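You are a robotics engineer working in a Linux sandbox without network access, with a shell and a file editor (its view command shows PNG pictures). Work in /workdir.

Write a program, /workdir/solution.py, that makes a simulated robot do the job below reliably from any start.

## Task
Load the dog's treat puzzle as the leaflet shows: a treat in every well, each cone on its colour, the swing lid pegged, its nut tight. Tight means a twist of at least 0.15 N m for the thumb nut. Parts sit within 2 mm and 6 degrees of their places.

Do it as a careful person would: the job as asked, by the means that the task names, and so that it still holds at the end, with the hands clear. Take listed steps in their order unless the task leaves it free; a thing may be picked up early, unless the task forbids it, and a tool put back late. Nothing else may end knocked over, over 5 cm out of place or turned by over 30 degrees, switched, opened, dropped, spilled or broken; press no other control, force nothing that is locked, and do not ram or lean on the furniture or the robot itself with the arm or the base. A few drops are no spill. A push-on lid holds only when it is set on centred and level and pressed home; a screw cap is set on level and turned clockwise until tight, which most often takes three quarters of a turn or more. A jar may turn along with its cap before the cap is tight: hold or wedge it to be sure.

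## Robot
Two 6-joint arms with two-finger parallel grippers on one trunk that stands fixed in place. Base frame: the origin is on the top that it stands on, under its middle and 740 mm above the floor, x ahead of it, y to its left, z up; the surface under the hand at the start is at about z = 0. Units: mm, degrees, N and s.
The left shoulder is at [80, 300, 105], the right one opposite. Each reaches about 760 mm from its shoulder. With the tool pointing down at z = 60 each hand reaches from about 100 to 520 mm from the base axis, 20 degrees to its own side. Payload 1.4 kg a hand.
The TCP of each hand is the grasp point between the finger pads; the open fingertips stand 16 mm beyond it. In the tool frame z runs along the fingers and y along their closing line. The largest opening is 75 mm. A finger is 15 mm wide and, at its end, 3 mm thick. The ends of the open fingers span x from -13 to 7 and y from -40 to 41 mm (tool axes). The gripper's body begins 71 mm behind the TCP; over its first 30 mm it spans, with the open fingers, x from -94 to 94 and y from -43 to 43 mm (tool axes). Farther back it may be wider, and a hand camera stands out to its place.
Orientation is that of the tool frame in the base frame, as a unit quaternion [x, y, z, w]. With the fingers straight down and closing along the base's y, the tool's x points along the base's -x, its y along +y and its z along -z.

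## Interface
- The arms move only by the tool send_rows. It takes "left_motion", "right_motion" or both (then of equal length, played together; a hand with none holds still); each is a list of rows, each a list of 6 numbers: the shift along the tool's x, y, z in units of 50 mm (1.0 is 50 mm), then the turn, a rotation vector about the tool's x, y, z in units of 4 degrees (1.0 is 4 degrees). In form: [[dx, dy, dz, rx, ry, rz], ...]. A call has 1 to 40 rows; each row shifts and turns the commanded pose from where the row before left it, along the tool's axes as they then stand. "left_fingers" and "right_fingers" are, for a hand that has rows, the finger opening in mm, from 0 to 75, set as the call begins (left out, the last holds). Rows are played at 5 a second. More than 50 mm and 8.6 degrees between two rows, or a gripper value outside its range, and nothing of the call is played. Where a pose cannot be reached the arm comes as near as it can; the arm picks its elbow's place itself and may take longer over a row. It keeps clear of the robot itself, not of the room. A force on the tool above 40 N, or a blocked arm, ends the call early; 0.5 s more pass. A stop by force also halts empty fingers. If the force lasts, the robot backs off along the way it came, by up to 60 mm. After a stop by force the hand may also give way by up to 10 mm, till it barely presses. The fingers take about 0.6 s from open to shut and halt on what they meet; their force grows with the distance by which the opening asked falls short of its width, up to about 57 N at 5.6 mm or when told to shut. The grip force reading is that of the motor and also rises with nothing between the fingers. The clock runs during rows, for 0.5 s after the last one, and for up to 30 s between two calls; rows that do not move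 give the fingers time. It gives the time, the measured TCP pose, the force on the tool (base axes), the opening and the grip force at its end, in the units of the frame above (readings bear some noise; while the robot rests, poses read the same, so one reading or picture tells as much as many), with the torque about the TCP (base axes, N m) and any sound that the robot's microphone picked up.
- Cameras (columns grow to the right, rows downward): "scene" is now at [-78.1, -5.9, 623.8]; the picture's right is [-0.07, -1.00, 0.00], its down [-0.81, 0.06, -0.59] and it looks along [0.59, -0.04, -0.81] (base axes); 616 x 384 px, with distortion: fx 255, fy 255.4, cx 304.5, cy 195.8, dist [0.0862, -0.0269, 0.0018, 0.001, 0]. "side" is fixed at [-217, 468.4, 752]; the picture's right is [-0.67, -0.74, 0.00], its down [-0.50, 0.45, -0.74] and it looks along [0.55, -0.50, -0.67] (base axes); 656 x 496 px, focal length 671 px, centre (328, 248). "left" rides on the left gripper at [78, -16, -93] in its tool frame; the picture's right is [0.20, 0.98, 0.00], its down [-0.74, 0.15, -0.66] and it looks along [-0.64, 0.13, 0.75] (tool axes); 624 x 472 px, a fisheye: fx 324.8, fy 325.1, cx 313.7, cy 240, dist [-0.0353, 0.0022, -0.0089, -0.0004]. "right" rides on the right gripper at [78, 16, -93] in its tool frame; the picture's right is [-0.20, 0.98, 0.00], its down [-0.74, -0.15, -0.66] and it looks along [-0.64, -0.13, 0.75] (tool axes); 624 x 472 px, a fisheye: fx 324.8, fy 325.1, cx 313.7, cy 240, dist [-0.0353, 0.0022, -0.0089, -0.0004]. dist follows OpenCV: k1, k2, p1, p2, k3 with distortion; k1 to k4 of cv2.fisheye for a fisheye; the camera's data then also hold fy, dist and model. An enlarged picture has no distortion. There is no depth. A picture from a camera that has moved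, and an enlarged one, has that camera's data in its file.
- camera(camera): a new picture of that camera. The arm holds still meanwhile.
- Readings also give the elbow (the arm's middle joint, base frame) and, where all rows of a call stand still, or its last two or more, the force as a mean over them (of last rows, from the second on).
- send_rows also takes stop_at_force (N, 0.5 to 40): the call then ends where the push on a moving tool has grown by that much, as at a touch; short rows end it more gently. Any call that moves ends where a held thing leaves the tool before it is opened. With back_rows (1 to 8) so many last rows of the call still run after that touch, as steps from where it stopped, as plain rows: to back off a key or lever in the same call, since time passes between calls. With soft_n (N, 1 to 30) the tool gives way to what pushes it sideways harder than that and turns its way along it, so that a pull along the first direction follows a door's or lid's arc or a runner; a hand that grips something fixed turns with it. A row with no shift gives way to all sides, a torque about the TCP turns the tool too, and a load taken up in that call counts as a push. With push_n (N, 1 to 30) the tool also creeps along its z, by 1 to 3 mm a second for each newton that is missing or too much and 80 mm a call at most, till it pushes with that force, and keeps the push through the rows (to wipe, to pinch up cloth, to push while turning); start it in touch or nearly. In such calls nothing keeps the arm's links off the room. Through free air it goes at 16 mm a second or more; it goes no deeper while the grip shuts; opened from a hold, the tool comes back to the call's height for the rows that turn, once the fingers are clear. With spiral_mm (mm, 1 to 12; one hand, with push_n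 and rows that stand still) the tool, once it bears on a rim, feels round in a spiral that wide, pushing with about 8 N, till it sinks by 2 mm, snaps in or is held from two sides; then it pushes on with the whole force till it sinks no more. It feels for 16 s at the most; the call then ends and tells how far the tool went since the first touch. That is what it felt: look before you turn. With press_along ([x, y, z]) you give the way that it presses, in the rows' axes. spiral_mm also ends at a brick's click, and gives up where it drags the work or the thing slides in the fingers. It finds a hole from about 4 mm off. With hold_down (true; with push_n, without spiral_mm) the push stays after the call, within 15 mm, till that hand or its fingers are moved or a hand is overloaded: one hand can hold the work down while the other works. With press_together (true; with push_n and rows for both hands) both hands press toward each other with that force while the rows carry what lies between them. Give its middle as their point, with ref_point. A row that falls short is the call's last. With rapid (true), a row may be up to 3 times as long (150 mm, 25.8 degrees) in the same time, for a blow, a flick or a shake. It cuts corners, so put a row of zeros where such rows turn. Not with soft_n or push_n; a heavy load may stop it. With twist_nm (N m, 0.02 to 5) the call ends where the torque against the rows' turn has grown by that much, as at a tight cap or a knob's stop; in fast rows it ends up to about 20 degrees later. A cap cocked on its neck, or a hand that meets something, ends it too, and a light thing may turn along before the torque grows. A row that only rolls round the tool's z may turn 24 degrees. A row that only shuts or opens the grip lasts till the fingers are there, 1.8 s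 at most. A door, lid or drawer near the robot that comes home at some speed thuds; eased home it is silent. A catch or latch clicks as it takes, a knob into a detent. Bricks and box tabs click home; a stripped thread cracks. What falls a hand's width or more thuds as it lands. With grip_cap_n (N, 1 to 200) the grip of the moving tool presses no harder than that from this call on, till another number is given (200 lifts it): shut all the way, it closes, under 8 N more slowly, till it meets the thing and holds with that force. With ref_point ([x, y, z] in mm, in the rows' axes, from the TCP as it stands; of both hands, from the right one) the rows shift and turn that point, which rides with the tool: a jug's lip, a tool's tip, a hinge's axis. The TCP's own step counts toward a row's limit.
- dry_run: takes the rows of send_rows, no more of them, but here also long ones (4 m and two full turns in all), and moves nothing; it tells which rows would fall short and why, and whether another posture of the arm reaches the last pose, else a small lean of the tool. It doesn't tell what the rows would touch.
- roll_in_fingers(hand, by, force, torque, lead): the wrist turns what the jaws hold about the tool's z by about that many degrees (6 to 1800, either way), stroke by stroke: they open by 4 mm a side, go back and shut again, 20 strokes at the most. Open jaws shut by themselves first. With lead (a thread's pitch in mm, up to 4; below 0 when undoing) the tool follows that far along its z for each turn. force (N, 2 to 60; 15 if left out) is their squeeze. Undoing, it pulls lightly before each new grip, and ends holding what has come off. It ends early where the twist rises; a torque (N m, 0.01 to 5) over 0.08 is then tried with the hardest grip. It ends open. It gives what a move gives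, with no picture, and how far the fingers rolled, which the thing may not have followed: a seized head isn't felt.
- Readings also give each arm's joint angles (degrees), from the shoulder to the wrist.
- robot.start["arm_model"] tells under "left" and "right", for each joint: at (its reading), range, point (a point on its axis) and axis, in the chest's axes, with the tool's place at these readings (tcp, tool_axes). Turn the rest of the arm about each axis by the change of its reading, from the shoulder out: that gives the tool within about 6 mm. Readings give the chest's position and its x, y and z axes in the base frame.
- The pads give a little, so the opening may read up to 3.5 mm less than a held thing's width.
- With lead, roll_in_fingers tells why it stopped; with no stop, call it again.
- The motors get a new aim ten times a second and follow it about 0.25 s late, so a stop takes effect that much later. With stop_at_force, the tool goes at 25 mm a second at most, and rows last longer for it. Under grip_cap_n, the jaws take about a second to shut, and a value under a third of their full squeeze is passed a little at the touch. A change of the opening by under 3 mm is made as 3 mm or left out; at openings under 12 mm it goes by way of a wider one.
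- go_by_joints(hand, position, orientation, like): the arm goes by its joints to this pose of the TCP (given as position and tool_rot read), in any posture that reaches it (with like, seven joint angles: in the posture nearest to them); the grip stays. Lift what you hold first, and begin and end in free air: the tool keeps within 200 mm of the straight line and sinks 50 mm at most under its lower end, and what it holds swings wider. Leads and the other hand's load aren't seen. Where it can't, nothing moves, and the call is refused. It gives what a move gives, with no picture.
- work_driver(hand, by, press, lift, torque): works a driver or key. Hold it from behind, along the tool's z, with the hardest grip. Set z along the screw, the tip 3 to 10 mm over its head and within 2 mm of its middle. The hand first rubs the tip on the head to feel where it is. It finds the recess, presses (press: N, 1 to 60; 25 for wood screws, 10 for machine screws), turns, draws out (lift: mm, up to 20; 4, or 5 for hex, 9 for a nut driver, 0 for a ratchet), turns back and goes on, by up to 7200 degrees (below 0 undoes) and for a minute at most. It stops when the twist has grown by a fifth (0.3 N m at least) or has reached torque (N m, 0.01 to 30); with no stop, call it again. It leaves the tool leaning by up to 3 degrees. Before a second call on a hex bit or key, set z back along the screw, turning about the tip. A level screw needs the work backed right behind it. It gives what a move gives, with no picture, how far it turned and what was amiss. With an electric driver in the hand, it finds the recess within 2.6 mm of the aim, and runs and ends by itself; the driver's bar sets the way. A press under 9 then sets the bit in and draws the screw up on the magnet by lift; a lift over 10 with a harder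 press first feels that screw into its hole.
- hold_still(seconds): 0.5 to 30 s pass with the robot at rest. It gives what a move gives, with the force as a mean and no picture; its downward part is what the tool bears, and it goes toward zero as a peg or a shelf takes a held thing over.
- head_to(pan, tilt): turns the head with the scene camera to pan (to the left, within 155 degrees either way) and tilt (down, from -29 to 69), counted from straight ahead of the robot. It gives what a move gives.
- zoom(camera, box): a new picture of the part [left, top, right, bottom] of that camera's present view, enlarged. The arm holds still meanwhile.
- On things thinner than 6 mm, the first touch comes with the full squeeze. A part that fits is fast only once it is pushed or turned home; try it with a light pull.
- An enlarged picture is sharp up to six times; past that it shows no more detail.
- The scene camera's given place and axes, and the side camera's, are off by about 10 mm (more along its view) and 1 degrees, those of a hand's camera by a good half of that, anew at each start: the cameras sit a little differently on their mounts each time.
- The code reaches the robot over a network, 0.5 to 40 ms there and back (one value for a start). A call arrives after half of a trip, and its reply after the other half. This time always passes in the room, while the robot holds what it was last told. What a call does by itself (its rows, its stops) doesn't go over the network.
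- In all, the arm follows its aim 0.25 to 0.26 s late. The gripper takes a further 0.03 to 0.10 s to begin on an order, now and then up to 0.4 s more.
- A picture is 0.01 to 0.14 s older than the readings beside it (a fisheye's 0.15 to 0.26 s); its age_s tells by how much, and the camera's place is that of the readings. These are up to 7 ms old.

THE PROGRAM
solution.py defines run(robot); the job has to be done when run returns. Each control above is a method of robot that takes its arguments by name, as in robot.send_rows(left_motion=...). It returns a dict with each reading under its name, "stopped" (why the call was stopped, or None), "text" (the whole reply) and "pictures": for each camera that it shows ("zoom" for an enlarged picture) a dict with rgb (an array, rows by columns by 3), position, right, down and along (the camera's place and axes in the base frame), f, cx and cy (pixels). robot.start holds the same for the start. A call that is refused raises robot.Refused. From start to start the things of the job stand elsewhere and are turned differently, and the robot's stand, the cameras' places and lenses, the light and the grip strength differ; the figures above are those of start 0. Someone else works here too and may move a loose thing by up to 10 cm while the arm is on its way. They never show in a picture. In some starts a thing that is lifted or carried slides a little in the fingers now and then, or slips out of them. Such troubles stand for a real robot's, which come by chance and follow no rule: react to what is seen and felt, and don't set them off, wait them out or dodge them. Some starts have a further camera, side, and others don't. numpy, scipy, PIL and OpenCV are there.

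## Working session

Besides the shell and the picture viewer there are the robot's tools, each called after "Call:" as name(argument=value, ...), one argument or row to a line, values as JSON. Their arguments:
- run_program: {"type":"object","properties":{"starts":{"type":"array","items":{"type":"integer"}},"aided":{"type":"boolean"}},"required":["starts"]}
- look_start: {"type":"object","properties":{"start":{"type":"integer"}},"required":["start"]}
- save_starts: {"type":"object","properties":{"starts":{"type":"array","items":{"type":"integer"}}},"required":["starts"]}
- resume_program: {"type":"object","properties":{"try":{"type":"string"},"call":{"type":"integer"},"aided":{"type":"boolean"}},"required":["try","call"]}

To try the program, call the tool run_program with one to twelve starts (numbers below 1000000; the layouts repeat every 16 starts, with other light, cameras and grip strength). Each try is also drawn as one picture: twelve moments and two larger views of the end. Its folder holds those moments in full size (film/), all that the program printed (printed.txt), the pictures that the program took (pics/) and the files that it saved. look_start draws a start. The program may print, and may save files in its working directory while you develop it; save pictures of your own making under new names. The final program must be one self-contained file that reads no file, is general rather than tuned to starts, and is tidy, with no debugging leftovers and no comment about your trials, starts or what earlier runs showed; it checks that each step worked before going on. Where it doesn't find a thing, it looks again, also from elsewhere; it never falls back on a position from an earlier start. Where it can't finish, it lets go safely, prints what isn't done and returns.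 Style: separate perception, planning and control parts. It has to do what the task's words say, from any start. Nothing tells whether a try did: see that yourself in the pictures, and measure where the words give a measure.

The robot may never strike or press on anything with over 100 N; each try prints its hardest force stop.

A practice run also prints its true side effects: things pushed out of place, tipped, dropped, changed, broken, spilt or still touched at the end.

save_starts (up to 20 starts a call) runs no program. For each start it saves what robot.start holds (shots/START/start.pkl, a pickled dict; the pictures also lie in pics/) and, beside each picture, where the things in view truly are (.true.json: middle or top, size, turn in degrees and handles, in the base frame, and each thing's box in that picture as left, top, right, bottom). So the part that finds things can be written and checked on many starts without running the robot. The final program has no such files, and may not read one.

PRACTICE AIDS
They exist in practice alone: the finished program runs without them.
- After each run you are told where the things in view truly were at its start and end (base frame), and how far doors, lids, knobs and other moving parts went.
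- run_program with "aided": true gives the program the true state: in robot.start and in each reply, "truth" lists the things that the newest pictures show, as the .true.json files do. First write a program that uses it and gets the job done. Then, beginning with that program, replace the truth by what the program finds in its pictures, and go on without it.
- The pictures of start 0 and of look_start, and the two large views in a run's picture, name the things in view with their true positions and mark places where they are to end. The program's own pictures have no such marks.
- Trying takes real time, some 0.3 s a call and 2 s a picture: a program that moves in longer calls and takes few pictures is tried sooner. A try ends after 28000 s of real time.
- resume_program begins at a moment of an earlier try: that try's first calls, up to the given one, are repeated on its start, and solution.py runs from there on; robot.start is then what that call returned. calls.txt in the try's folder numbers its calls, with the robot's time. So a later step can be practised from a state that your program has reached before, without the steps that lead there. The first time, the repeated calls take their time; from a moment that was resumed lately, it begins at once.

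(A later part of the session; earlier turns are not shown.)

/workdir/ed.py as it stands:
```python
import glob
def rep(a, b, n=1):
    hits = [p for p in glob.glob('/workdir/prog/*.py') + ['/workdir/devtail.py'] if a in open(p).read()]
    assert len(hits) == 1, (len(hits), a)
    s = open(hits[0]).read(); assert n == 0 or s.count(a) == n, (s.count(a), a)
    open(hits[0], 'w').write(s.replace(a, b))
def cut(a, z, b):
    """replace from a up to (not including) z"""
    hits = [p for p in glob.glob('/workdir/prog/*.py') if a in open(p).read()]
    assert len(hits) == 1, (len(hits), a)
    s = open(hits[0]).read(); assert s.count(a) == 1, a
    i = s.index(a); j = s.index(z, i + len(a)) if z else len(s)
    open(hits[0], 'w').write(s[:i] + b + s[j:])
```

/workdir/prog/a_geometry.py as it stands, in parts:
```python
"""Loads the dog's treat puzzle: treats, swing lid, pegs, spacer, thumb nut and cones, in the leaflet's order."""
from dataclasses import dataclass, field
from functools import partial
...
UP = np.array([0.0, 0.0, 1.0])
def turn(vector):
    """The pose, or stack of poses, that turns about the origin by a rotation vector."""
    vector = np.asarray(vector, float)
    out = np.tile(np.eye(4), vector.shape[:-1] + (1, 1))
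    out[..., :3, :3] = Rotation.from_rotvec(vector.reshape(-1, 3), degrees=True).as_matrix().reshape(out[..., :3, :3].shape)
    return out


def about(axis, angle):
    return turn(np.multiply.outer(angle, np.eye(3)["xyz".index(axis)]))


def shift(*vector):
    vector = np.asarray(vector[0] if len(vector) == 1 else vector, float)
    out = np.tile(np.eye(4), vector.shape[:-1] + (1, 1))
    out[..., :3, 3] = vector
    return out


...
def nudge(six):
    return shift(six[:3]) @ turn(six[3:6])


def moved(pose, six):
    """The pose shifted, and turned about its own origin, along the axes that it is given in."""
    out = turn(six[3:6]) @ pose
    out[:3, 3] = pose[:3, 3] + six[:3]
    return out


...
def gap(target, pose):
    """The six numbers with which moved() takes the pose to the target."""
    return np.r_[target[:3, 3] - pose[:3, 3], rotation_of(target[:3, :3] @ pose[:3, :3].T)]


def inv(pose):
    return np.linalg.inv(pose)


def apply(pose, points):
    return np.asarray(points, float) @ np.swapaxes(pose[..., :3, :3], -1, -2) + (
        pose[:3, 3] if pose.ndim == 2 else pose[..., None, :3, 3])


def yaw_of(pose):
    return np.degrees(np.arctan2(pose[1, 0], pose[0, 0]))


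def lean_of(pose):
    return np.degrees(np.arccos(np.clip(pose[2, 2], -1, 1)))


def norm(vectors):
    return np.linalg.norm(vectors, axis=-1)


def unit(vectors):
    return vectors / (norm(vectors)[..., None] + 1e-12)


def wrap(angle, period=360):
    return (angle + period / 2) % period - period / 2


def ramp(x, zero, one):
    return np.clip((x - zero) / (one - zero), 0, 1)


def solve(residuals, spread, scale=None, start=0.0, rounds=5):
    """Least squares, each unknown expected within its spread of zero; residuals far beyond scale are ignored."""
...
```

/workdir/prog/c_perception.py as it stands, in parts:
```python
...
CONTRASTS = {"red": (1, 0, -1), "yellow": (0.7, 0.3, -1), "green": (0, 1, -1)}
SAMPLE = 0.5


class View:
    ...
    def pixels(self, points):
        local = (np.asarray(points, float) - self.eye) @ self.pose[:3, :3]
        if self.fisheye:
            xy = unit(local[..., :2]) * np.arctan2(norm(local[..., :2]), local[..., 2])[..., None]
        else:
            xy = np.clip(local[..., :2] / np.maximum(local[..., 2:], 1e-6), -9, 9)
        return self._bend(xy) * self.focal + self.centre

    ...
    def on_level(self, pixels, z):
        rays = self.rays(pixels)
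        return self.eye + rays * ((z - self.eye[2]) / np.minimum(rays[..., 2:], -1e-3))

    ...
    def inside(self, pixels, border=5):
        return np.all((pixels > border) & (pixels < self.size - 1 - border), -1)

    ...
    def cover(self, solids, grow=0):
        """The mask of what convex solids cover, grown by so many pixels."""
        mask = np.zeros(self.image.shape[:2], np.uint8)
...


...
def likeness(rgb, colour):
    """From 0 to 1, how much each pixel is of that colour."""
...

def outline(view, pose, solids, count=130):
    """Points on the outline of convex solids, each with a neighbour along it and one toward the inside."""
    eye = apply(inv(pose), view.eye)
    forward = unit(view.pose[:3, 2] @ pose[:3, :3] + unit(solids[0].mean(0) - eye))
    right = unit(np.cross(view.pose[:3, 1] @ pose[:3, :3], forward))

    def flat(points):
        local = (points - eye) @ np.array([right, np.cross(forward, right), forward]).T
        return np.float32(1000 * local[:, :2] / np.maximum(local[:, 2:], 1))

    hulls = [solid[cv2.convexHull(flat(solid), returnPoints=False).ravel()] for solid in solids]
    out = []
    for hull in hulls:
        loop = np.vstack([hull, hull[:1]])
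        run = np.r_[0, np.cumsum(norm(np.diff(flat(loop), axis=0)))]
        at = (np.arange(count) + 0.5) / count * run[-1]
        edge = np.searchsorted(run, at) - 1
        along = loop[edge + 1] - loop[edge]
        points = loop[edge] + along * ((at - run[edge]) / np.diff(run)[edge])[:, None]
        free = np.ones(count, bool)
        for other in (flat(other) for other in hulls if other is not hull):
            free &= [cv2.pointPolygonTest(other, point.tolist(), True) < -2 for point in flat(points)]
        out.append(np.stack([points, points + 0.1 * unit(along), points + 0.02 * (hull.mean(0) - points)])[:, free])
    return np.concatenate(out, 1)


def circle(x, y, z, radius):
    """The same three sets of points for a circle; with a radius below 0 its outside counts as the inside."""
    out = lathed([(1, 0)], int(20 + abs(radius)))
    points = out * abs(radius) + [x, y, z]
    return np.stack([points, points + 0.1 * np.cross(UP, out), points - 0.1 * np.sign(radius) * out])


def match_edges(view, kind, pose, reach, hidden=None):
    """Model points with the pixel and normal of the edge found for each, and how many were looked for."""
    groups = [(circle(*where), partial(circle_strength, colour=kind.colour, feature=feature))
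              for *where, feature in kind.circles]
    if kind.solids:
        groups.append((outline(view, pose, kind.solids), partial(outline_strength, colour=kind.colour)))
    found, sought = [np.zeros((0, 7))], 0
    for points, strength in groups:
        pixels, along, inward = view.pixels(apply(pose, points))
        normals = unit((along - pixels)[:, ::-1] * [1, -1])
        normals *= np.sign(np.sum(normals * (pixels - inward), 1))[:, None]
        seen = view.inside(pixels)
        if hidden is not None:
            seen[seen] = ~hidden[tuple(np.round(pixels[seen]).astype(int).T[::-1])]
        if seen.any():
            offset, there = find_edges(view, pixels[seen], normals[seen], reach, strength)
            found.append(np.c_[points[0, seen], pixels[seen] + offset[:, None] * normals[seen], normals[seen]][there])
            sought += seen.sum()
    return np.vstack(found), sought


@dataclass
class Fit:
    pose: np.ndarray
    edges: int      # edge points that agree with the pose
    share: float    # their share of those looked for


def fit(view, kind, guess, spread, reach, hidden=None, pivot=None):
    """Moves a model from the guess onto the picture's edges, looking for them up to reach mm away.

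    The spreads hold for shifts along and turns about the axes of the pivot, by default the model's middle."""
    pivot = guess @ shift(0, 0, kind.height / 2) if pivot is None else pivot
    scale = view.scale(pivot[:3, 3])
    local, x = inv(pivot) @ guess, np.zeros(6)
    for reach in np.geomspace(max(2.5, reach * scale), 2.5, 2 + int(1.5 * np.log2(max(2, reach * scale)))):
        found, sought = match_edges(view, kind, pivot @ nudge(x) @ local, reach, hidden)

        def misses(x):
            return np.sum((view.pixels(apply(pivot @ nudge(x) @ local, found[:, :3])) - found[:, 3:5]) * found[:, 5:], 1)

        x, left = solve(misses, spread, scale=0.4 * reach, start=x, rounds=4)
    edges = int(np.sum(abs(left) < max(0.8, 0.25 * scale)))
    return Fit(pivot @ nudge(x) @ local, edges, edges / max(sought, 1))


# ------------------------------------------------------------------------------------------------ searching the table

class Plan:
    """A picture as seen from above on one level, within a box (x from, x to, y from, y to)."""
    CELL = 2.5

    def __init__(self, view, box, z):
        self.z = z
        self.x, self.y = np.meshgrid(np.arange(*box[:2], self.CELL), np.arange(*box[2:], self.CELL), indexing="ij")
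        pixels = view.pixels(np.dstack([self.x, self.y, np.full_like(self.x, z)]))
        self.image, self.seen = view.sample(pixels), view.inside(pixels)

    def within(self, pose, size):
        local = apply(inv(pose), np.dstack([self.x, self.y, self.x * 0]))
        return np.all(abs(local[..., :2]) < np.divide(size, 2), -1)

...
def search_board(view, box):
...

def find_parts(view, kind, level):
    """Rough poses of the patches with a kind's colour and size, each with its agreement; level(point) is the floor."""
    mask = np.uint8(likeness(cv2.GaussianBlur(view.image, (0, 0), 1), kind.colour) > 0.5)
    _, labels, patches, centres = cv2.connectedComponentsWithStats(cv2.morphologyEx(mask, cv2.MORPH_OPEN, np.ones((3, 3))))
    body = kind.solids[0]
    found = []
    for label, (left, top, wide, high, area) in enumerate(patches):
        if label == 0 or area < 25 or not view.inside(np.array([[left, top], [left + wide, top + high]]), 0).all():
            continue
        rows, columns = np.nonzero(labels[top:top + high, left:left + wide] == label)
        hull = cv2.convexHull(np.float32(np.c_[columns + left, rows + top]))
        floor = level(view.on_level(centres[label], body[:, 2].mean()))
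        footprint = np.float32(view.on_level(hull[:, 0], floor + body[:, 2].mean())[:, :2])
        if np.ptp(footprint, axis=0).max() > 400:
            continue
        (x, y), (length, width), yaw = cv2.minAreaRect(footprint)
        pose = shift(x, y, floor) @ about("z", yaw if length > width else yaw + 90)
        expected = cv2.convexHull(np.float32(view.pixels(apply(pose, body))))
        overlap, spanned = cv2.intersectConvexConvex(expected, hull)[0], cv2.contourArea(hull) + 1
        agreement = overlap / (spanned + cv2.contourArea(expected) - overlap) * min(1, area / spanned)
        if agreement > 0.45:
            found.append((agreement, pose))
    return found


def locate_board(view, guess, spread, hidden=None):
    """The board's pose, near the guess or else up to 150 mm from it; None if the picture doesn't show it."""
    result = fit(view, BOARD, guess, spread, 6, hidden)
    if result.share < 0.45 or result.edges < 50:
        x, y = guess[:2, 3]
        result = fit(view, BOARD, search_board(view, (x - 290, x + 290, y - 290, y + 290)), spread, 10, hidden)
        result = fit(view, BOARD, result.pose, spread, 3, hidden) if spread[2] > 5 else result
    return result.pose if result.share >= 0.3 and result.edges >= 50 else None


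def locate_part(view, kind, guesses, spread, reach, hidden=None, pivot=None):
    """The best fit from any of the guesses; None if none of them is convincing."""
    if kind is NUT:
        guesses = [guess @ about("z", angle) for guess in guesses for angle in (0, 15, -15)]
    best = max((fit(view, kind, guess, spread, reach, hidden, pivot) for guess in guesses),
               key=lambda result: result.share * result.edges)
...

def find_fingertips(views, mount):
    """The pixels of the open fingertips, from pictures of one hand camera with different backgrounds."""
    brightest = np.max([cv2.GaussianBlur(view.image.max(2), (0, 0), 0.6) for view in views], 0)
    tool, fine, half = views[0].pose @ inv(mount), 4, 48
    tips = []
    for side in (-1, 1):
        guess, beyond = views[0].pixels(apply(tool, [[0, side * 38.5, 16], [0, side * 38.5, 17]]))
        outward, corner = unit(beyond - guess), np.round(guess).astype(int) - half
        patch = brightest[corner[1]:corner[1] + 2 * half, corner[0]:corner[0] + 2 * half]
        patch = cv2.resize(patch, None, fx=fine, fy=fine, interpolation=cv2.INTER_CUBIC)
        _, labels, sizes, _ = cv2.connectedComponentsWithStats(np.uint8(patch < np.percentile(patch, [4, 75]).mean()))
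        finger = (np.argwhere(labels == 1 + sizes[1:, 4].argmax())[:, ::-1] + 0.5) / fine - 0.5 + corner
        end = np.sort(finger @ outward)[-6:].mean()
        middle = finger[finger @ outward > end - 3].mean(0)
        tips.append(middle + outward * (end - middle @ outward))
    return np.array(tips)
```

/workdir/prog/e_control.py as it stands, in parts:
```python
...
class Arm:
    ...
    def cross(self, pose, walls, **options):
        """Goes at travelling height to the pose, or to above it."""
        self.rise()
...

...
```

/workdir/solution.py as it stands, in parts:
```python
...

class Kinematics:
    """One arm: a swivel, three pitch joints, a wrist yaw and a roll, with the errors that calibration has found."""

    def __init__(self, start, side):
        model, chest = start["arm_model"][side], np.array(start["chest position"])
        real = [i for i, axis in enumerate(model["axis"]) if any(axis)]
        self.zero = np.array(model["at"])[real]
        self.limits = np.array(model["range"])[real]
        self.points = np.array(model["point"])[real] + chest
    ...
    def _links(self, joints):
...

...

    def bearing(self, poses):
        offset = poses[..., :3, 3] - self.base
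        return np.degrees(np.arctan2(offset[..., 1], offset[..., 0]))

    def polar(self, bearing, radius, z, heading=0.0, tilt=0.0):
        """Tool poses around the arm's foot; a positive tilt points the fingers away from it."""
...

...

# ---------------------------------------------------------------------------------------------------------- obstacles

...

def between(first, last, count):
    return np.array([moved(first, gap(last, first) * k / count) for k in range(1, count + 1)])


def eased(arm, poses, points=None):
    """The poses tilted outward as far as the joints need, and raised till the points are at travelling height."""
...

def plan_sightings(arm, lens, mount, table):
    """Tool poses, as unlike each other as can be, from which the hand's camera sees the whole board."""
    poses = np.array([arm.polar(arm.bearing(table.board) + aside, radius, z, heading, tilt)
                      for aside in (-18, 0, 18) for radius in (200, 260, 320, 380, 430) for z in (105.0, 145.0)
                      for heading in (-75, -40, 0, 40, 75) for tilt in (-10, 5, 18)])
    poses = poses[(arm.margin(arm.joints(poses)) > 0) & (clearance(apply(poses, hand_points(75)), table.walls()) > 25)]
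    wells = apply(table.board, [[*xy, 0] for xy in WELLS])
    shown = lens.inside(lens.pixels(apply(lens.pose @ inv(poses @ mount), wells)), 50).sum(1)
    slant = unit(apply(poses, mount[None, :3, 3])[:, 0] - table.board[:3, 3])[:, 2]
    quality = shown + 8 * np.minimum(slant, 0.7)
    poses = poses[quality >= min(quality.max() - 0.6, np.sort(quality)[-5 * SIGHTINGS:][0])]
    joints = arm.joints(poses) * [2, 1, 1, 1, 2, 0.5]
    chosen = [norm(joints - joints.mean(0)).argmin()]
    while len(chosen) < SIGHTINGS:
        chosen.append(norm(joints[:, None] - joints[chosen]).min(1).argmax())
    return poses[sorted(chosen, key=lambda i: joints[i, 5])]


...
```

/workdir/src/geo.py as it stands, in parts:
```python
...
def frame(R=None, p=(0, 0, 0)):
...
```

```bash
cd /workdir && cp -r prog prog_v1 && cat > prog/b_puzzle.py <<'E'
# ======================================================================================================================
# The puzzle. A part's origin is the middle of its foot; the board's is the middle of its top.
# ======================================================================================================================

BOARD_SIZE, BOARD_TOP = (244.0, 156.0), 32.0
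RINGS = {"red": (-75.0, -40.0), "yellow": (0.0, -40.0), "green": (75.0, -40.0)}
WELLS = (*RINGS.values(), (-48.0, 36.0), (48.0, 36.0))
WELL_RADIUS, WELL_DEPTH = 17.3, 24.0
STUD, STUD_HEIGHT, THREAD_PITCH = (0.0, 36.0), 33.0, 1.5
PEG_HOLES = ((-90.0, 36.0), (90.0, 36.0))
PEG_SHANK, CONE_SPIGOT = 24.0, 7.5
TRAY_SIZE, TRAY_FLOOR, TRAY_RIM = (260.0, 240.0), 4.0, 12.0
LEAFLET_WIDTH = 400.0


def lathed(profile, sides=48, phase=0.0):
    angles = (np.arange(sides) + phase) * 2 * np.pi / sides
    return np.vstack([np.c_[r * np.cos(angles), r * np.sin(angles), np.full(sides, z)] for r, z in profile])


def slab(length, width, corner, profile):
    """A rounded rectangle; the profile gives the inset at each height."""
    points = lathed([(corner - inset, z) for inset, z in profile], phase=0.5)
    points += np.sign(points) * [length / 2 - corner, width / 2 - corner, 0]
    return np.vstack([points, *(points[::3] * [share, 1, 1] for share in (0.2, 0.6))])


@dataclass(frozen=True, eq=False)
class Kind:
    name: str
    colour: str
    solids: tuple           # corners of its convex pieces, the body first
    circles: tuple = ()     # (x, y, z, radius, what lies inside) on its flat top; below 0: what lies outside
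    height: float = 0.0
    width: float = 0.0      # between the fingers
    waist: float = 0.0      # height of the middle of the band that the fingers hold
    grip: float = 0.0       # height of the fingertips when they come from above
    squeeze: float = 25.0   # N
    period: float = 0.0     # turn after which it offers the fingers the same faces; 0 if it is round
    rests: tuple = (0,)     # leans at which it can come to rest

    @property
    def points(self):
        return np.vstack(self.solids)

    @property
    def body(self):
        """The kind without the shank or spigot that is out of sight when it stands in a hole."""
        return self if self.period else replace(self, solids=self.solids[:1])

    def resting(self, lean):
        """Its pose at a lean, with its middle over the origin of the floor."""
        pose = about("y", lean) @ shift(0, 0, -self.height / 2)
        return shift(0, 0, -apply(pose, self.points)[:, 2].min()) @ pose


BOARD = Kind("board", "blue", (slab(*BOARD_SIZE, 24.5, [(2, -30), (0.2, -28.2), (0.2, -1.8), (2, 0)]),), (
    *((x, y, 0, radius, colour) for colour, (x, y) in RINGS.items() for radius in (27.46, -23.25)),
    *((x, y, 0, WELL_RADIUS, "hole") for x, y in WELLS),
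    *((x, y, 0, 6.4, "hole") for x, y in PEG_HOLES)))
TREAT = Kind("treat", "brown", (lathed([(11.4, 0), (12.4, 1.5), (12.4, 13.5), (11.4, 15)]),),
             height=15, width=25, waist=7.5, grip=4.5, squeeze=5, rests=(0, 90))
LID = Kind("swing lid", "orange", (slab(220, 45, 11.5, [(0.5, 0), (0, 0.5), (0, 10.5), (0.5, 11)]),),
           ((-90, 0, 11, 7.0, "hole"), (0, 0, 11, 5.6, "hole"), (90, 0, 11, 7.0, "hole")),
           height=11, width=45, waist=5.5, grip=2.5, squeeze=35, period=180)
PEG = Kind("peg", "purple", (lathed([(11, PEG_SHANK), (11, 37.7), (8, 42)]), lathed([(4.5, 0), (5.9, 2), (5.9, PEG_SHANK)])),
           height=42, width=22, waist=31, grip=26, rests=(0, 90))
SPACER = Kind("spacer", "black", (lathed([(16, 0), (16, 10)]),), height=10, width=32, waist=5, grip=2.5, rests=(0, 90))
NUT = Kind("thumb nut", "teal",
           (lathed([(20, 6), (20, 16)], 8, 0.5), lathed([(18.4, 16), (16, 21)], 8, 0.5), lathed([(12, 0), (12, 6)])),
           height=21, width=37, waist=11, grip=4, period=45, rests=(0, 90, 180))
CONES = {colour: Kind(colour + " cone", colour,
                      (lathed([(22, CONE_SPIGOT), (21.6, 23), (19.5, 37.7), (12, 39.2), (4, 40)]),
                       lathed([(15, 0), (16.5, 1.5), (16.5, CONE_SPIGOT)])),
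                      height=40, width=43, waist=19, grip=12, rests=(0, 90, 180)) for colour in RINGS}
PARTS = (TREAT, LID, PEG, SPACER, NUT, *CONES.values())


def levelled(board):
    return shift(*board[:2, 3], BOARD_TOP) @ about("z", yaw_of(board))


def aligned(kind, pose, like):
    """The same pose of a part, turned within its symmetry to be nearest to another."""
    turned = inv(pose) @ like
    angle = np.degrees(np.arctan2(turned[1, 0] - turned[0, 1], turned[0, 0] + turned[1, 1]))
    return pose @ about("z", angle - wrap(angle, kind.period) if kind.period else angle)


@dataclass(eq=False)
class Thing:
    kind: Kind
    pose: np.ndarray
    doubt: float = 0.0      # counts against taking it

    @property
    def middle(self):
        return apply(self.pose, UP * self.kind.height / 2)

    @property
    def points(self):
        return apply(self.pose, self.kind.points)


@dataclass(eq=False)
class Place:
    """Where a part belongs, in the frame of the board."""
    kind: Kind
    xy: tuple
    seat: float         # height of the part's foot when it is home
    entry: float        # and where it may first touch on its way there
    release: float      # and where the fingers let go
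    filled: bool = False

    def pose(self, board, z=None):
        return board @ shift(*self.xy, self.seat if z is None else z)


def leaflet_steps():
    """The places to be filled, step by step as the leaflet shows them."""
    lid, spacer = LID.height, LID.height + SPACER.height
    return [[Place(TREAT, xy, -WELL_DEPTH, 0, 1 - TREAT.grip) for xy in WELLS],
            [Place(LID, STUD, 0, STUD_HEIGHT, 0)],
            [Place(PEG, xy, lid - PEG_SHANK, lid, lid - PEG_SHANK) for xy in PEG_HOLES],
            [Place(SPACER, STUD, lid, STUD_HEIGHT, lid)],
            [Place(NUT, STUD, spacer, STUD_HEIGHT, spacer)],
            [Place(CONES[colour], xy, -CONE_SPIGOT, 0, -CONE_SPIGOT) for colour, xy in RINGS.items()]]


E
cat > tmp/p5.py <<'E'
from ed import *
rep('from dataclasses import dataclass, field','from dataclasses import dataclass, field, replace')
cut('def outline(view','def circle(x','''def outline(view, pose, solids):
    """Points on the outline of convex solids, each with a neighbour along it and one toward the inside."""
    eye, corners = apply(inv(pose), view.eye), np.vstack(solids)
    forward = unit(np.clip(eye, corners.min(0), corners.max(0)) - eye)
    right = unit(np.cross(np.eye(3)[abs(forward).argmin()], forward))

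    def flat(points):
        local = (points - eye) @ np.array([right, np.cross(forward, right), forward]).T
        return np.float32(1000 * local[:, :2] / np.maximum(local[:, 2:], 1))

    hulls = [solid[cv2.convexHull(flat(solid), returnPoints=False).ravel()] for solid in solids]
    out = []
    for hull in hulls:
        loop = np.vstack([hull, hull[:1]])
        run = np.r_[0, np.cumsum(norm(np.diff(loop, axis=0)))]
        count = int(11 * np.sqrt(run[-1]))
        at = (np.arange(count) + 0.5) / count * run[-1]
        edge = np.searchsorted(run, at) - 1
        along = loop[edge + 1] - loop[edge]
        points = loop[edge] + along * ((at - run[edge]) / np.diff(run)[edge])[:, None]
        free = np.ones(count, bool)
        for other in (flat(other) for other in hulls if other is not hull):
            free &= [cv2.pointPolygonTest(other, point.tolist(), True) < -2 for point in flat(points)]
        out.append(np.stack([points, points + 0.1 * unit(along), points + 0.02 * (hull.mean(0) - points)])[:, free])
    return np.concatenate(out, 1)


''')
rep('''    if kind.solids:
        groups.append((outline(view, pose, kind.solids), partial(outline_strength, colour=kind.colour)))
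''','''    groups.append((outline(view, pose, kind.solids), partial(outline_strength, colour=kind.colour)))
''')
cut('''@dataclass
class Fit:''','''# ------------------------------------------------------------------------------------------------ searching''','''@dataclass
class Fit:
    pose: np.ndarray
    edges: int      # edge points that agree with the pose
    share: float    # their share of those looked for

    @property
    def merit(self):
        return self.share * np.sqrt(self.edges)


def fit(view, kind, guess, spread, reach, hidden=None, pivot=None):
    """Moves a model from the guess onto the picture's edges, looking for them up to reach mm away.

    The spreads hold for shifts along and turns about the axes of the pivot, by default the table's at its middle."""
    pivot = shift(Thing(kind, guess).middle) if pivot is None else pivot
    scale = view.scale(pivot[:3, 3])
    local, x = inv(pivot) @ guess, np.zeros(6)
    finest = max(2.5, 0.5 * scale)
    widest = max(finest, reach * scale)
    for reach in np.geomspace(widest, finest, 3 + int(1.5 * np.log2(widest / finest))):
        found, sought = match_edges(view, kind, pivot @ nudge(x) @ local, reach, hidden)

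        def misses(x):
            return np.sum((view.pixels(apply(pivot @ nudge(x) @ local, found[:, :3])) - found[:, 3:5]) * found[:, 5:], 1)

        x, left = solve(misses, spread, scale=0.4 * reach, start=x, rounds=4)
    edges = int(np.sum(abs(left) < max(0.8, 0.25 * scale)))
    return Fit(pivot @ nudge(x) @ local, edges, edges / max(sought, 1))


def best_fit(view, kind, trials, hidden=None, pivot=None):
    """The pose from the best of the trials (guess, spread, reach); a later one has to be clearly better."""
    best = Fit(None, 0, 0.0)
    for trial in trials:
        result = fit(view, kind, *trial, hidden, pivot)
        best = result if result.merit > 1.1 * best.merit else best
        if best.share > 0.9 and best.edges >= 40:
            break
    return best.pose if best.share >= 0.55 and best.edges >= 25 else None


''')
cut('def find_parts(view','def find_fingertips','''def find_parts(view, kind, level):
    """For each patch with a kind's colour and size: the resting poses that may explain it, each with its agreement.

    level(point) is the height of the floor there."""
    mask = np.uint8(likeness(cv2.GaussianBlur(view.image, (0, 0), 1), kind.colour) > 0.5)
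    _, labels, patches, centres = cv2.connectedComponentsWithStats(cv2.morphologyEx(mask, cv2.MORPH_OPEN, np.ones((3, 3))))
    found = []
    for label, (left, top, wide, high, area) in enumerate(patches):
        if label == 0 or area < 25 or not view.inside(np.array([[left, top], [left + wide, top + high]]), 0).all():
            continue
        rows, columns = np.nonzero(labels[top:top + high, left:left + wide] == label)
        hull = cv2.convexHull(np.float32(np.c_[columns + left, rows + top]))
        spanned, floor = cv2.contourArea(hull) + 1, level(view.on_level(centres[label], kind.waist))
        if not 8 < np.ptp(view.on_level(hull[:, 0], floor + kind.waist), axis=0).max() < 2 * np.ptp(kind.points):
            continue
        readings = []
        for lean in kind.rests:
            rest, points = kind.resting(lean), (kind if lean else kind.body).points
            footprint = view.on_level(hull[:, 0], floor + apply(rest, points)[:, 2].mean())
            (x, y), (length, width), yaw = cv2.minAreaRect(np.float32(footprint[:, :2]))
            for spin in range(0, 360, 30) if lean == 90 else [yaw if length > width else yaw + 90]:
                pose = shift(x, y, floor) @ about("z", spin) @ rest
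                expected = cv2.convexHull(np.float32(view.pixels(apply(pose, points))))
                overlap = cv2.intersectConvexConvex(expected, hull)[0]
                agreement = overlap / (spanned + cv2.contourArea(expected) - overlap) * min(1, area / spanned)
                readings.append((agreement - 0.1 * bool(lean), pose))
        readings.sort(key=lambda reading: -reading[0])
        if readings[0][0] > 0.4:
            found.append(readings)
    return found


def locate_board(view, guess, spread, hidden=False, cargo=()):
    """The board's pose, near the guess or else up to 150 mm from it; the cargo is the solids that stand on it."""
    def attempt(pose, reach):
        return fit(view, BOARD, pose, spread, reach, view.cover([apply(pose, solid) for solid in cargo], 3) | hidden)

    best = attempt(guess, 6)
    if best.share < 0.65 or best.edges < 80:
        x, y = guess[:2, 3]
        elsewhere = attempt(attempt(search_board(view, (x - 290, x + 290, y - 290, y + 290)), 10).pose, 3)
        best = max(best, attempt(best.pose, 3), elsewhere, key=lambda result: result.merit)
    return best.pose if best.share >= 0.45 and best.edges >= 60 else None


def locate_resting(view, kind, guesses, hidden):
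    """A part that rests squarely in one of the guessed poses, or else leans on something."""
    if kind is NUT:
        guesses = [about_own_upright(guess, angle) for guess in guesses for angle in (0, 15, -15)]
    trials = [(guess, spread, 6) for spread in (SQUARE, LEANING) for guess in guesses]
    return best_fit(view, kind.body if kind is PEG and lean_of(guesses[0]) < 30 else kind, trials, hidden)


def about_own_upright(pose, angle):
    return moved(pose, np.r_[np.zeros(5), angle])


def locate_held(view, kind, guess, pinch, hidden):
    """A part between the fingers; it may have slid along them or swung about the pinch."""
    slides = [(0, 0, 0), (0, 5, 0), (5, 0, 0), (-5, 0, 0), (0, 0, 14), (0, 0, -14)]
    trials = [(pinch @ nudge([x, 0, z, 0, swing, 0]) @ inv(pinch) @ guess, SLID, 5) for x, z, swing in slides]
    return best_fit(view, kind, [(guess, GRIPPED, 2.5), *trials], hidden, pinch)


def locate_placed(view, place, board, hidden):
    """A part in or on top of its place."""
    kind, guess = place.kind, place.pose(board)
    if kind is TREAT:
        hidden = hidden | ~view.cover([apply(place.pose(board, 0), lathed([(WELL_RADIUS - 1, 0)]))])
    guesses = [guess @ about("z", angle) for angle in ((0, 15, -15) if kind is NUT else [0])]
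    trials = [(shift(0, 0, z) @ guess, spread, 5)
              for z, spread in ((0, SQUARE), (0, LEANING), (7, LEANING), (14, LEANING)) for guess in guesses]
    return best_fit(view, kind.body, trials, hidden)


''')
rep('''SAMPLE = 0.5
''','''SAMPLE = 0.5        # pixels between the samples across an edge

# How far a fit may stray from its guess: along x, y and z, and about them
UNKNOWN = (20, 20, 20, 4, 4, 10)
ON_LEVEL = (20, 20, 1.0, 0.15, 0.15, 10)
SQUARE = (20, 20, 1.5, 0.2, 0.2, 30)
LEANING = (20, 20, 4, 8, 8, 30)
GRIPPED = (1.5, 0.5, 1.0, 0.5, 1.0, 1.5)
SLID = (6, 1, 6, 2, 12, 4)
''')
E
PYTHONPATH=.:$PYTHONPATH python3 tmp/p5.py
cat > prog/d_planning.py <<'E'
# ======================================================================================================================
# Planning
# ======================================================================================================================

DOWN = about("y", 180.0)
FINGERTIP = 16.0        # beyond the TCP
BITE = 6.0              # by which the fingertips reach past a part's axis
JAW_PLAY = 5.0          # on each side of a part that is to be taken
TRAVEL_HEIGHT = 84.0    # of the lowest point of the hand and its load
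JOINT_MARGIN = 8.0
SIGHTINGS = 7           # looks at the board that calibrate an arm
RELAY_COST = 2.0        # of setting a part down on its way
TILTS = np.arange(-180, 180, 5)
# Points of the left hand, each with the distance that the robot keeps between it and the axis of its own shoulder
HAND_BULK = np.array([[77, -19, -109, 54], [-7, 46, -60, 54], [-7, -46, -60, 54], [-49, 21, -86, 80], [-49, -21, -86, 80]])


E
python3 - <<'E'
s=open('/workdir/prog_v1/d_planning.py').read()
k=s[s.index('class Kinematics'):s.index('# ---------------------------------------------------------------------------------------------------------- obstacles')]
k=k.replace('''    def bearing(self, poses):''','''    def body_room(self, joints):
        """The room between the hand and the arm's own shoulder and upper arm."""
        links = self._links(joints)
        bulk = apply(links[-1] @ self.tool, HAND_BULK[:, :3] * [1, np.sign(self.base[1]), 1])
        shoulder = distance_to(apply(inv(links[0]), bulk), self.base + [33, 0, 0], self.base + [35, 0, 124])
        upper_arm = distance_to(apply(inv(links[1]), bulk), self.points[1], self.points[2]) - 8
        return (np.minimum(shoulder, upper_arm) - HAND_BULK[:, 3]).min(-1)

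    def bearing(self, poses):''')
open('/workdir/prog/d_planning.py','a').write(k)
g=open('/workdir/prog/a_geometry.py').read()
g=g.replace('''def wrap(angle''','''def distance_to(points, start, end):
    """From a line segment."""
    along = np.clip((points - start) @ (end - start) / norm(end - start) ** 2, 0, 1)
    return norm(points - start - along[..., None] * (end - start))


def wrap(angle''')
g=g.replace('''def inv(pose):''','''def between(first, last, count):
    return np.array([moved(first, gap(last, first) * k / count) for k in range(1, count + 1)])


def inv(pose):''')
open('/workdir/prog/a_geometry.py','w').write(g)
E
cat >> prog/d_planning.py <<'E'
# ---------------------------------------------------------------------------------------------------------- obstacles

def finger(side, opening):
    """Corners of one finger in the tool's frame."""
    sections = ((0, -4.5, 4.5, 2.5), (8, -8, 6, 4), (20, -13, 7, 7), (36, -16, 10, 16), (55, -20, 14, 27))
    return np.array([[x, side * (opening / 2 + y), FINGERTIP - up] for up, back, front, thick in sections
                     for x in (back, (back + front) / 2, front) for y in (0, thick)])


def hand_points(opening):
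    plate = [[x, y, -71] for x in (-94, -47, 0) for y in (-43, 0, 43)]
    camera = [[x, y, z] for x, z in ((50, -85), (94, -80), (94, -115)) for y in (-30, 0, 30)]
    wrist = [[x, y, z] for x, y in ((-90, 0), (-44, 42), (-44, -42)) for z in (-130, -200)]
    return np.vstack([finger(-1, opening), finger(1, opening), plate, camera, wrist])


def block(pose, size, top, corner=0.0):
    """An upright prism with a rounded rectangle as its footprint."""
    return [*pose[:2, 3], np.radians(yaw_of(pose)), size[0] / 2 - corner, size[1] / 2 - corner, corner, top]


def post(point, radius, top):
    return block(shift(point), (2 * radius, 2 * radius), top, radius)


def block_around(thing):
    points = thing.points
    (x, y), size, yaw = cv2.minAreaRect(np.float32(points[:, :2]))
    corner = min(size) / 2 if lean_of(thing.pose) < 30 and thing.kind is not LID else 5
    return block(shift(x, y, 0) @ about("z", yaw), size, points[:, 2].max(), corner)


def clearance(points, blocks):
    """For each set of points, its least distance from the blocks; below 0 inside one."""
    least = np.full(points.shape[:-2], 50.0)
    for x, y, yaw, half_length, half_width, corner, top in blocks:
        local = (points[..., 0] - x + 1j * (points[..., 1] - y)) * np.exp(-1j * yaw)
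        u, v = abs(local.real) - half_length, abs(local.imag) - half_width
        aside = np.hypot(np.maximum(u, 0), np.maximum(v, 0)) + np.minimum(np.maximum(u, v), 0) - corner
        least = np.minimum(least, np.maximum(aside, points[..., 2] - top).min(-1))
    return least


@dataclass
class Table:
    """What is known of the things on the table."""
    feet: list
    places: list
    board: np.ndarray = None
    leaflet: np.ndarray = None
    trays: list = field(default_factory=list)
    loose: list = field(default_factory=list)
    holders: list = field(default_factory=list)     # the sockets in which the pegs stood
    letdowns: list = field(default_factory=list)    # things that could not be taken

    def level(self, point):
        surfaces = [(self.board, BOARD_SIZE, BOARD_TOP)] + [(tray, TRAY_SIZE, TRAY_FLOOR) for tray in self.trays]
        return next((z for pose, size, z in surfaces if np.all(abs(apply(inv(pose), point)[:2]) < np.divide(size, 2))), 0.0)

    def placed(self, board):
        return [Thing(place.kind, place.pose(board)) for place in self.places if place.filled]

    def note(self, thing):
        """Adds a loose thing, unless it is printed on the leaflet, part of the robot, in its place or known better."""
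        def same(others, within):
            return [other for other in others if other.kind is thing.kind and norm((other.middle - thing.middle)[:2]) < within]

        printed = apply(inv(self.leaflet), thing.middle)
        if printed[0] > 0 and abs(printed[1]) < LEAFLET_WIDTH / 2 + 0.4 * printed[0] or not -30 < thing.middle[0] < 580:
            return
        if min(norm((thing.middle - foot)[:2]) for foot in [*self.feet, 0 * UP]) < 62 or same(self.placed(self.board), 28):
            return
        thing.doubt += 3 * len(same(self.letdowns, 20))
        known = same(self.loose, 18)
        if all(thing.doubt < other.doubt for other in known):
            self.loose = [other for other in self.loose if other not in known] + [thing]

    def walls(self):
        """What the hand cannot pass over: the head's mast and the leaning leaflet."""
        return [post([0, 0, 0], 28, 900), *(block(self.leaflet @ shift(150 + 0.42 * z, 0, 0), (300, LEAFLET_WIDTH + 30), z + 30)
                                            for z in range(0, 270, 30))]

    def blocks(self, without=None):
        out = [*self.walls(), post([0, 0, 0], 48, 60), *(post(holder, 12, 18) for holder in self.holders),
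               *(post(foot, 42, 150) for foot in self.feet), *(block(shift(foot - [8, 0, 0]), (70, 205), 5) for foot in self.feet),
               block(self.board, BOARD_SIZE, BOARD_TOP, 24), post(apply(self.board, [*STUD, 0]), 5, BOARD_TOP + STUD_HEIGHT)]
        length, width = TRAY_SIZE
        for tray in self.trays:
            out.append(block(tray, TRAY_SIZE, TRAY_FLOOR - 2))
            for side in (-1, 1):
                out.append(block(tray @ shift(side * (length / 2 - 2), 0, 0), (4, width), TRAY_RIM))
                out.append(block(tray @ shift(0, side * (width / 2 - 2), 0), (length, 4), TRAY_RIM))
        others = [thing for thing in self.loose if thing is not without and thing.doubt < 1.5]
        return out + [block_around(thing) for thing in others + self.placed(self.board)]


# ------------------------------------------------------------------------------------------------------------- grasps

def headings(kind):
    return about("z", np.arange(0, 360, kind.period or 15))


def grasps(kind):
    """Tool poses in the part's frame, by tilt about the closing line and by heading."""
    tilt = np.radians(TILTS)
    tips = np.c_[-BITE * np.sin(tilt), 0 * tilt, kind.waist + (kind.grip - kind.waist) * np.cos(tilt) + 3 * np.sin(2 * abs(tilt))]
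    return headings(kind)[None] @ (shift(tips) @ about("y", TILTS) @ DOWN @ shift(0, 0, -FINGERTIP))[:, None]


def rate(arm, tools, opening, blocks, rise):
    """A cost for each tool pose, from which the hand must also be able to rise straight; infinite if it won't do."""
    cost = np.full(tools.shape[:-2], np.inf)
    usable = (tools[..., 2, 2] < -0.3) & (abs(tools[..., 2, 1]) < 0.35)
    if not usable.any():
        return cost
    poses = tools[usable]
    joints = arm.joints(poses)
    margin = np.minimum(arm.margin(joints), arm.margin(arm.joints(shift(0, 0, rise) @ poses)))
    points, fingers = apply(poses, hand_points(opening)), 2 * len(finger(1, opening))
    near = [b for b in blocks if norm(poses[0, :2, 3] - b[:2]) < 300 + sum(b[3:6])]
    room = np.minimum(clearance(points[:, :fingers], near), clearance(points[:, fingers:], near) - 5)
    body_room = arm.body_room(joints)
    tilt = np.degrees(np.arccos(np.clip(-poses[:, 2, 2], -1, 1)))
    barred = (margin < 0) | (room < -4) | (body_room < 3) | (points[..., 2].min(1) < 0) | (points[:, fingers:, 2].min(1) < 8)
    cost[usable] = np.where(barred, np.inf, (tilt / 14) ** 2 + 0.5 * ramp(margin, 8, 0) ** 2 + 0.3 * (joints[:, 5] / 100) ** 2
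                            + 1.5 * ramp(room, 8, 0) ** 2 + 3 * np.maximum(1 - room, 0) + 5 * ramp(body_room, 22, 3))
    return cost


def rate_taking(arm, kind, pose, blocks):
    return rate(arm, pose @ grasps(kind), kind.width + 2 * JAW_PLAY, blocks, 20)


def rate_placing(arm, table, place, holds, without=None):
    """The same for tool poses in the part's frame at a place; it is good to have the rings in the camera's view."""
    tools = place.pose(table.board, place.release) @ holds
    cost = rate(arm, tools, place.kind.width + 6, table.blocks(without), place.entry - place.release + 8)
    rings = apply(inv(tools), apply(table.board, [[*xy, 0] for xy in RINGS.values()]))
    return cost + 0.25 * ramp(rings[..., 0], 30, 70).sum(-1)


def by_promise(tools, cost, count=20):
    """Indices of the usable tool poses, the cheapest first; each makes those like it less promising."""
    cost, turns = cost.ravel().copy(), tools.reshape(-1, 4, 4)[:, :3, :3].reshape(-1, 9)
    while count and np.isfinite(cost.min()):
        best, count = cost.argmin(), count - 1
        yield best
        cost += 3 * ramp(norm(turns - turns[best]), 0.7, 0)
        cost[best] = np.inf


def free_spots(table, kind, without=None):
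    """Poses on the table where a part can be set down with room around it, those within reach of both arms first."""
    spots = []
    for lean in (0, 90)[kind is PEG:len(kind.rests)]:
        radius = max(kind.width, kind.height) / 2 + 18
        rim = np.vstack([lathed([(radius, 0), (radius / 2, 0)], 12) + [x, 0, TRAY_FLOOR + 2]
                         for x in (np.linspace(-88, 88, 5) if kind is LID else [0])])
        grid = np.array([shift(x, y, 0) @ about("z", yaw) for x in range(110, 440, 30) for y in range(-330, 331, 30)
                         for yaw in (range(0, 180, 30) if kind is LID else [0])])
        grid = grid[clearance(apply(grid, rim), table.blocks(without)) > 0]
        grid = grid[np.argsort(np.max([norm(grid[:, :3, 3] - foot) for foot in table.feet], 0))[:12 if lean else 36]]
        spots += [shift(0, 0, table.level(spot[:3, 3])) @ spot @ about("z", yaw) @ kind.resting(lean)
                  for spot in grid for yaw in (range(0, 360, 45) if lean else [0])]
    return spots


@dataclass
class Move:
    """One arm takes a thing at one tilt and brings it to its place, or to a spot from where it can be taken better."""
    cost: float
    side: str = None
    thing: Thing = None
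    place: Place = None
    onward: np.ndarray = None     # by tilt, the cost of setting it down
    spot: np.ndarray = None


def plan_move(arms, table, places):
    """The best next move toward filling one of the places; None if no arm can do one."""
    moves, relays = [Move(np.inf)], []
    things = [thing for thing in table.loose if any(thing.kind is place.kind for place in places)]
    taking = {(side, thing): rate_taking(arm, thing.kind, thing.pose, table.blocks(thing)).min(1) + thing.doubt
              for side, arm in arms.items() for thing in things}
    for place in places:
        itself = next((thing for thing in things if norm(thing.middle - place.pose(table.board)[:3, 3]) < 45), None)
        placing = {side: rate_placing(arm, table, place, grasps(place.kind), itself).min(1) for side, arm in arms.items()}
        for (side, thing), cost in taking.items():
            if thing.kind is place.kind:
                moves.append(Move((cost + placing[side]).min(), side, thing, place, placing[side]))
                relays.append((cost.min() + np.min(list(placing.values())) + RELAY_COST, side, thing, place, placing))
    bound, side, thing, place, placing = min(relays, key=lambda relay: relay[0], default=[np.inf] * 5)
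    if bound < min(move.cost for move in moves):
        blocks = table.blocks(thing)
        for spot in free_spots(table, thing.kind, thing):
            there = {other: rate_taking(arm, thing.kind, spot, blocks).min(1) for other, arm in arms.items()}
            onward = min((there[other] + placing[other]).min() for other in arms)
            moves.append(Move((taking[side, thing] + there[side]).min() + RELAY_COST + onward, side, thing, place, there[side], spot))
    best = min(moves, key=lambda move: move.cost)
    return best if np.isfinite(best.cost) else None


# -------------------------------------------------------------------------------------------------------------- paths

def eased(arm, poses, points=None):
    """The poses tilted and pushed outward as far as the arm needs; with points, raised till those can travel."""
    each, room = np.arange(len(poses)), 3 if points is None else 16
    for _ in range(2):
        frames = about("z", arm.bearing(poses))
        options = turn(-np.arange(0, 50, 1.5)[:, None, None] * frames[:, :3, 1]) @ poses
        options[..., :3, 3] = poses[:, :3, 3]
        if points is not None:
            options[..., 2, 3] += np.maximum(TRAVEL_HEIGHT - apply(options, points)[..., 2].min(-1), 0)
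        poses = options[np.minimum(arm.margin(arm.joints(options)), -0.5).argmax(0), each]
        if arm.body_room(arm.joints(poses)).min() >= room:
            break
        options = shift(np.arange(0, 130, 4)[:, None, None] * frames[:, :3, 0]) @ poses
        poses = options[np.minimum(arm.body_room(arm.joints(options)), room).argmax(0), each]
    return poses


def plan_crossing(arm, first, last, points, walls):
    """Joint angles from one raised pose to another; the hand is drawn in on the way if a wall is in between."""
    best = None, -np.inf
    needed = min(10, *clearance(apply(np.array([first, last]), points), walls)) - 2
    for radius in (None, 280, 168):
        drawn_in = [arm.polar(arm.bearing(end), radius, 125.0) for end in (first, last)] if radius else []
        stations = arm.joints(np.array([first, *drawn_in, last]))
        joints = np.vstack([np.linspace(a, b, 2 + int(abs(b - a).max() / 5))[1:] for a, b in zip(stations, stations[1:])])
        poses = eased(arm, arm.pose(joints), points)
        spare = clearance(apply(poses, points), walls).min() - needed
        if spare > best[1]:
            best = arm.joints(poses), spare
        if spare >= 0:
            break
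    return best[0]


E
python3 - <<'E'
s=open('/workdir/prog_v1/d_planning.py').read()
k=s[s.index('def plan_sightings'):]
k=k.replace('''    poses = poses[(arm.margin(arm.joints(poses)) > 0) & (clearance(apply(poses, hand_points(75)), table.walls()) > 25)]
''','''    joints = arm.joints(poses)
    poses = poses[(arm.margin(joints) > 0) & (arm.body_room(joints) > 20)
                  & (clearance(apply(poses, hand_points(75)), table.walls()) > 25)]
''')
open('/workdir/prog/d_planning.py','a').write(k)
E
tail -5 prog/d_planning.py
```

```text
    while len(chosen) < SIGHTINGS:
        chosen.append(norm(joints[:, None] - joints[chosen]).min(1).argmax())
    return poses[sorted(chosen, key=lambda i: joints[i, 5])]
```

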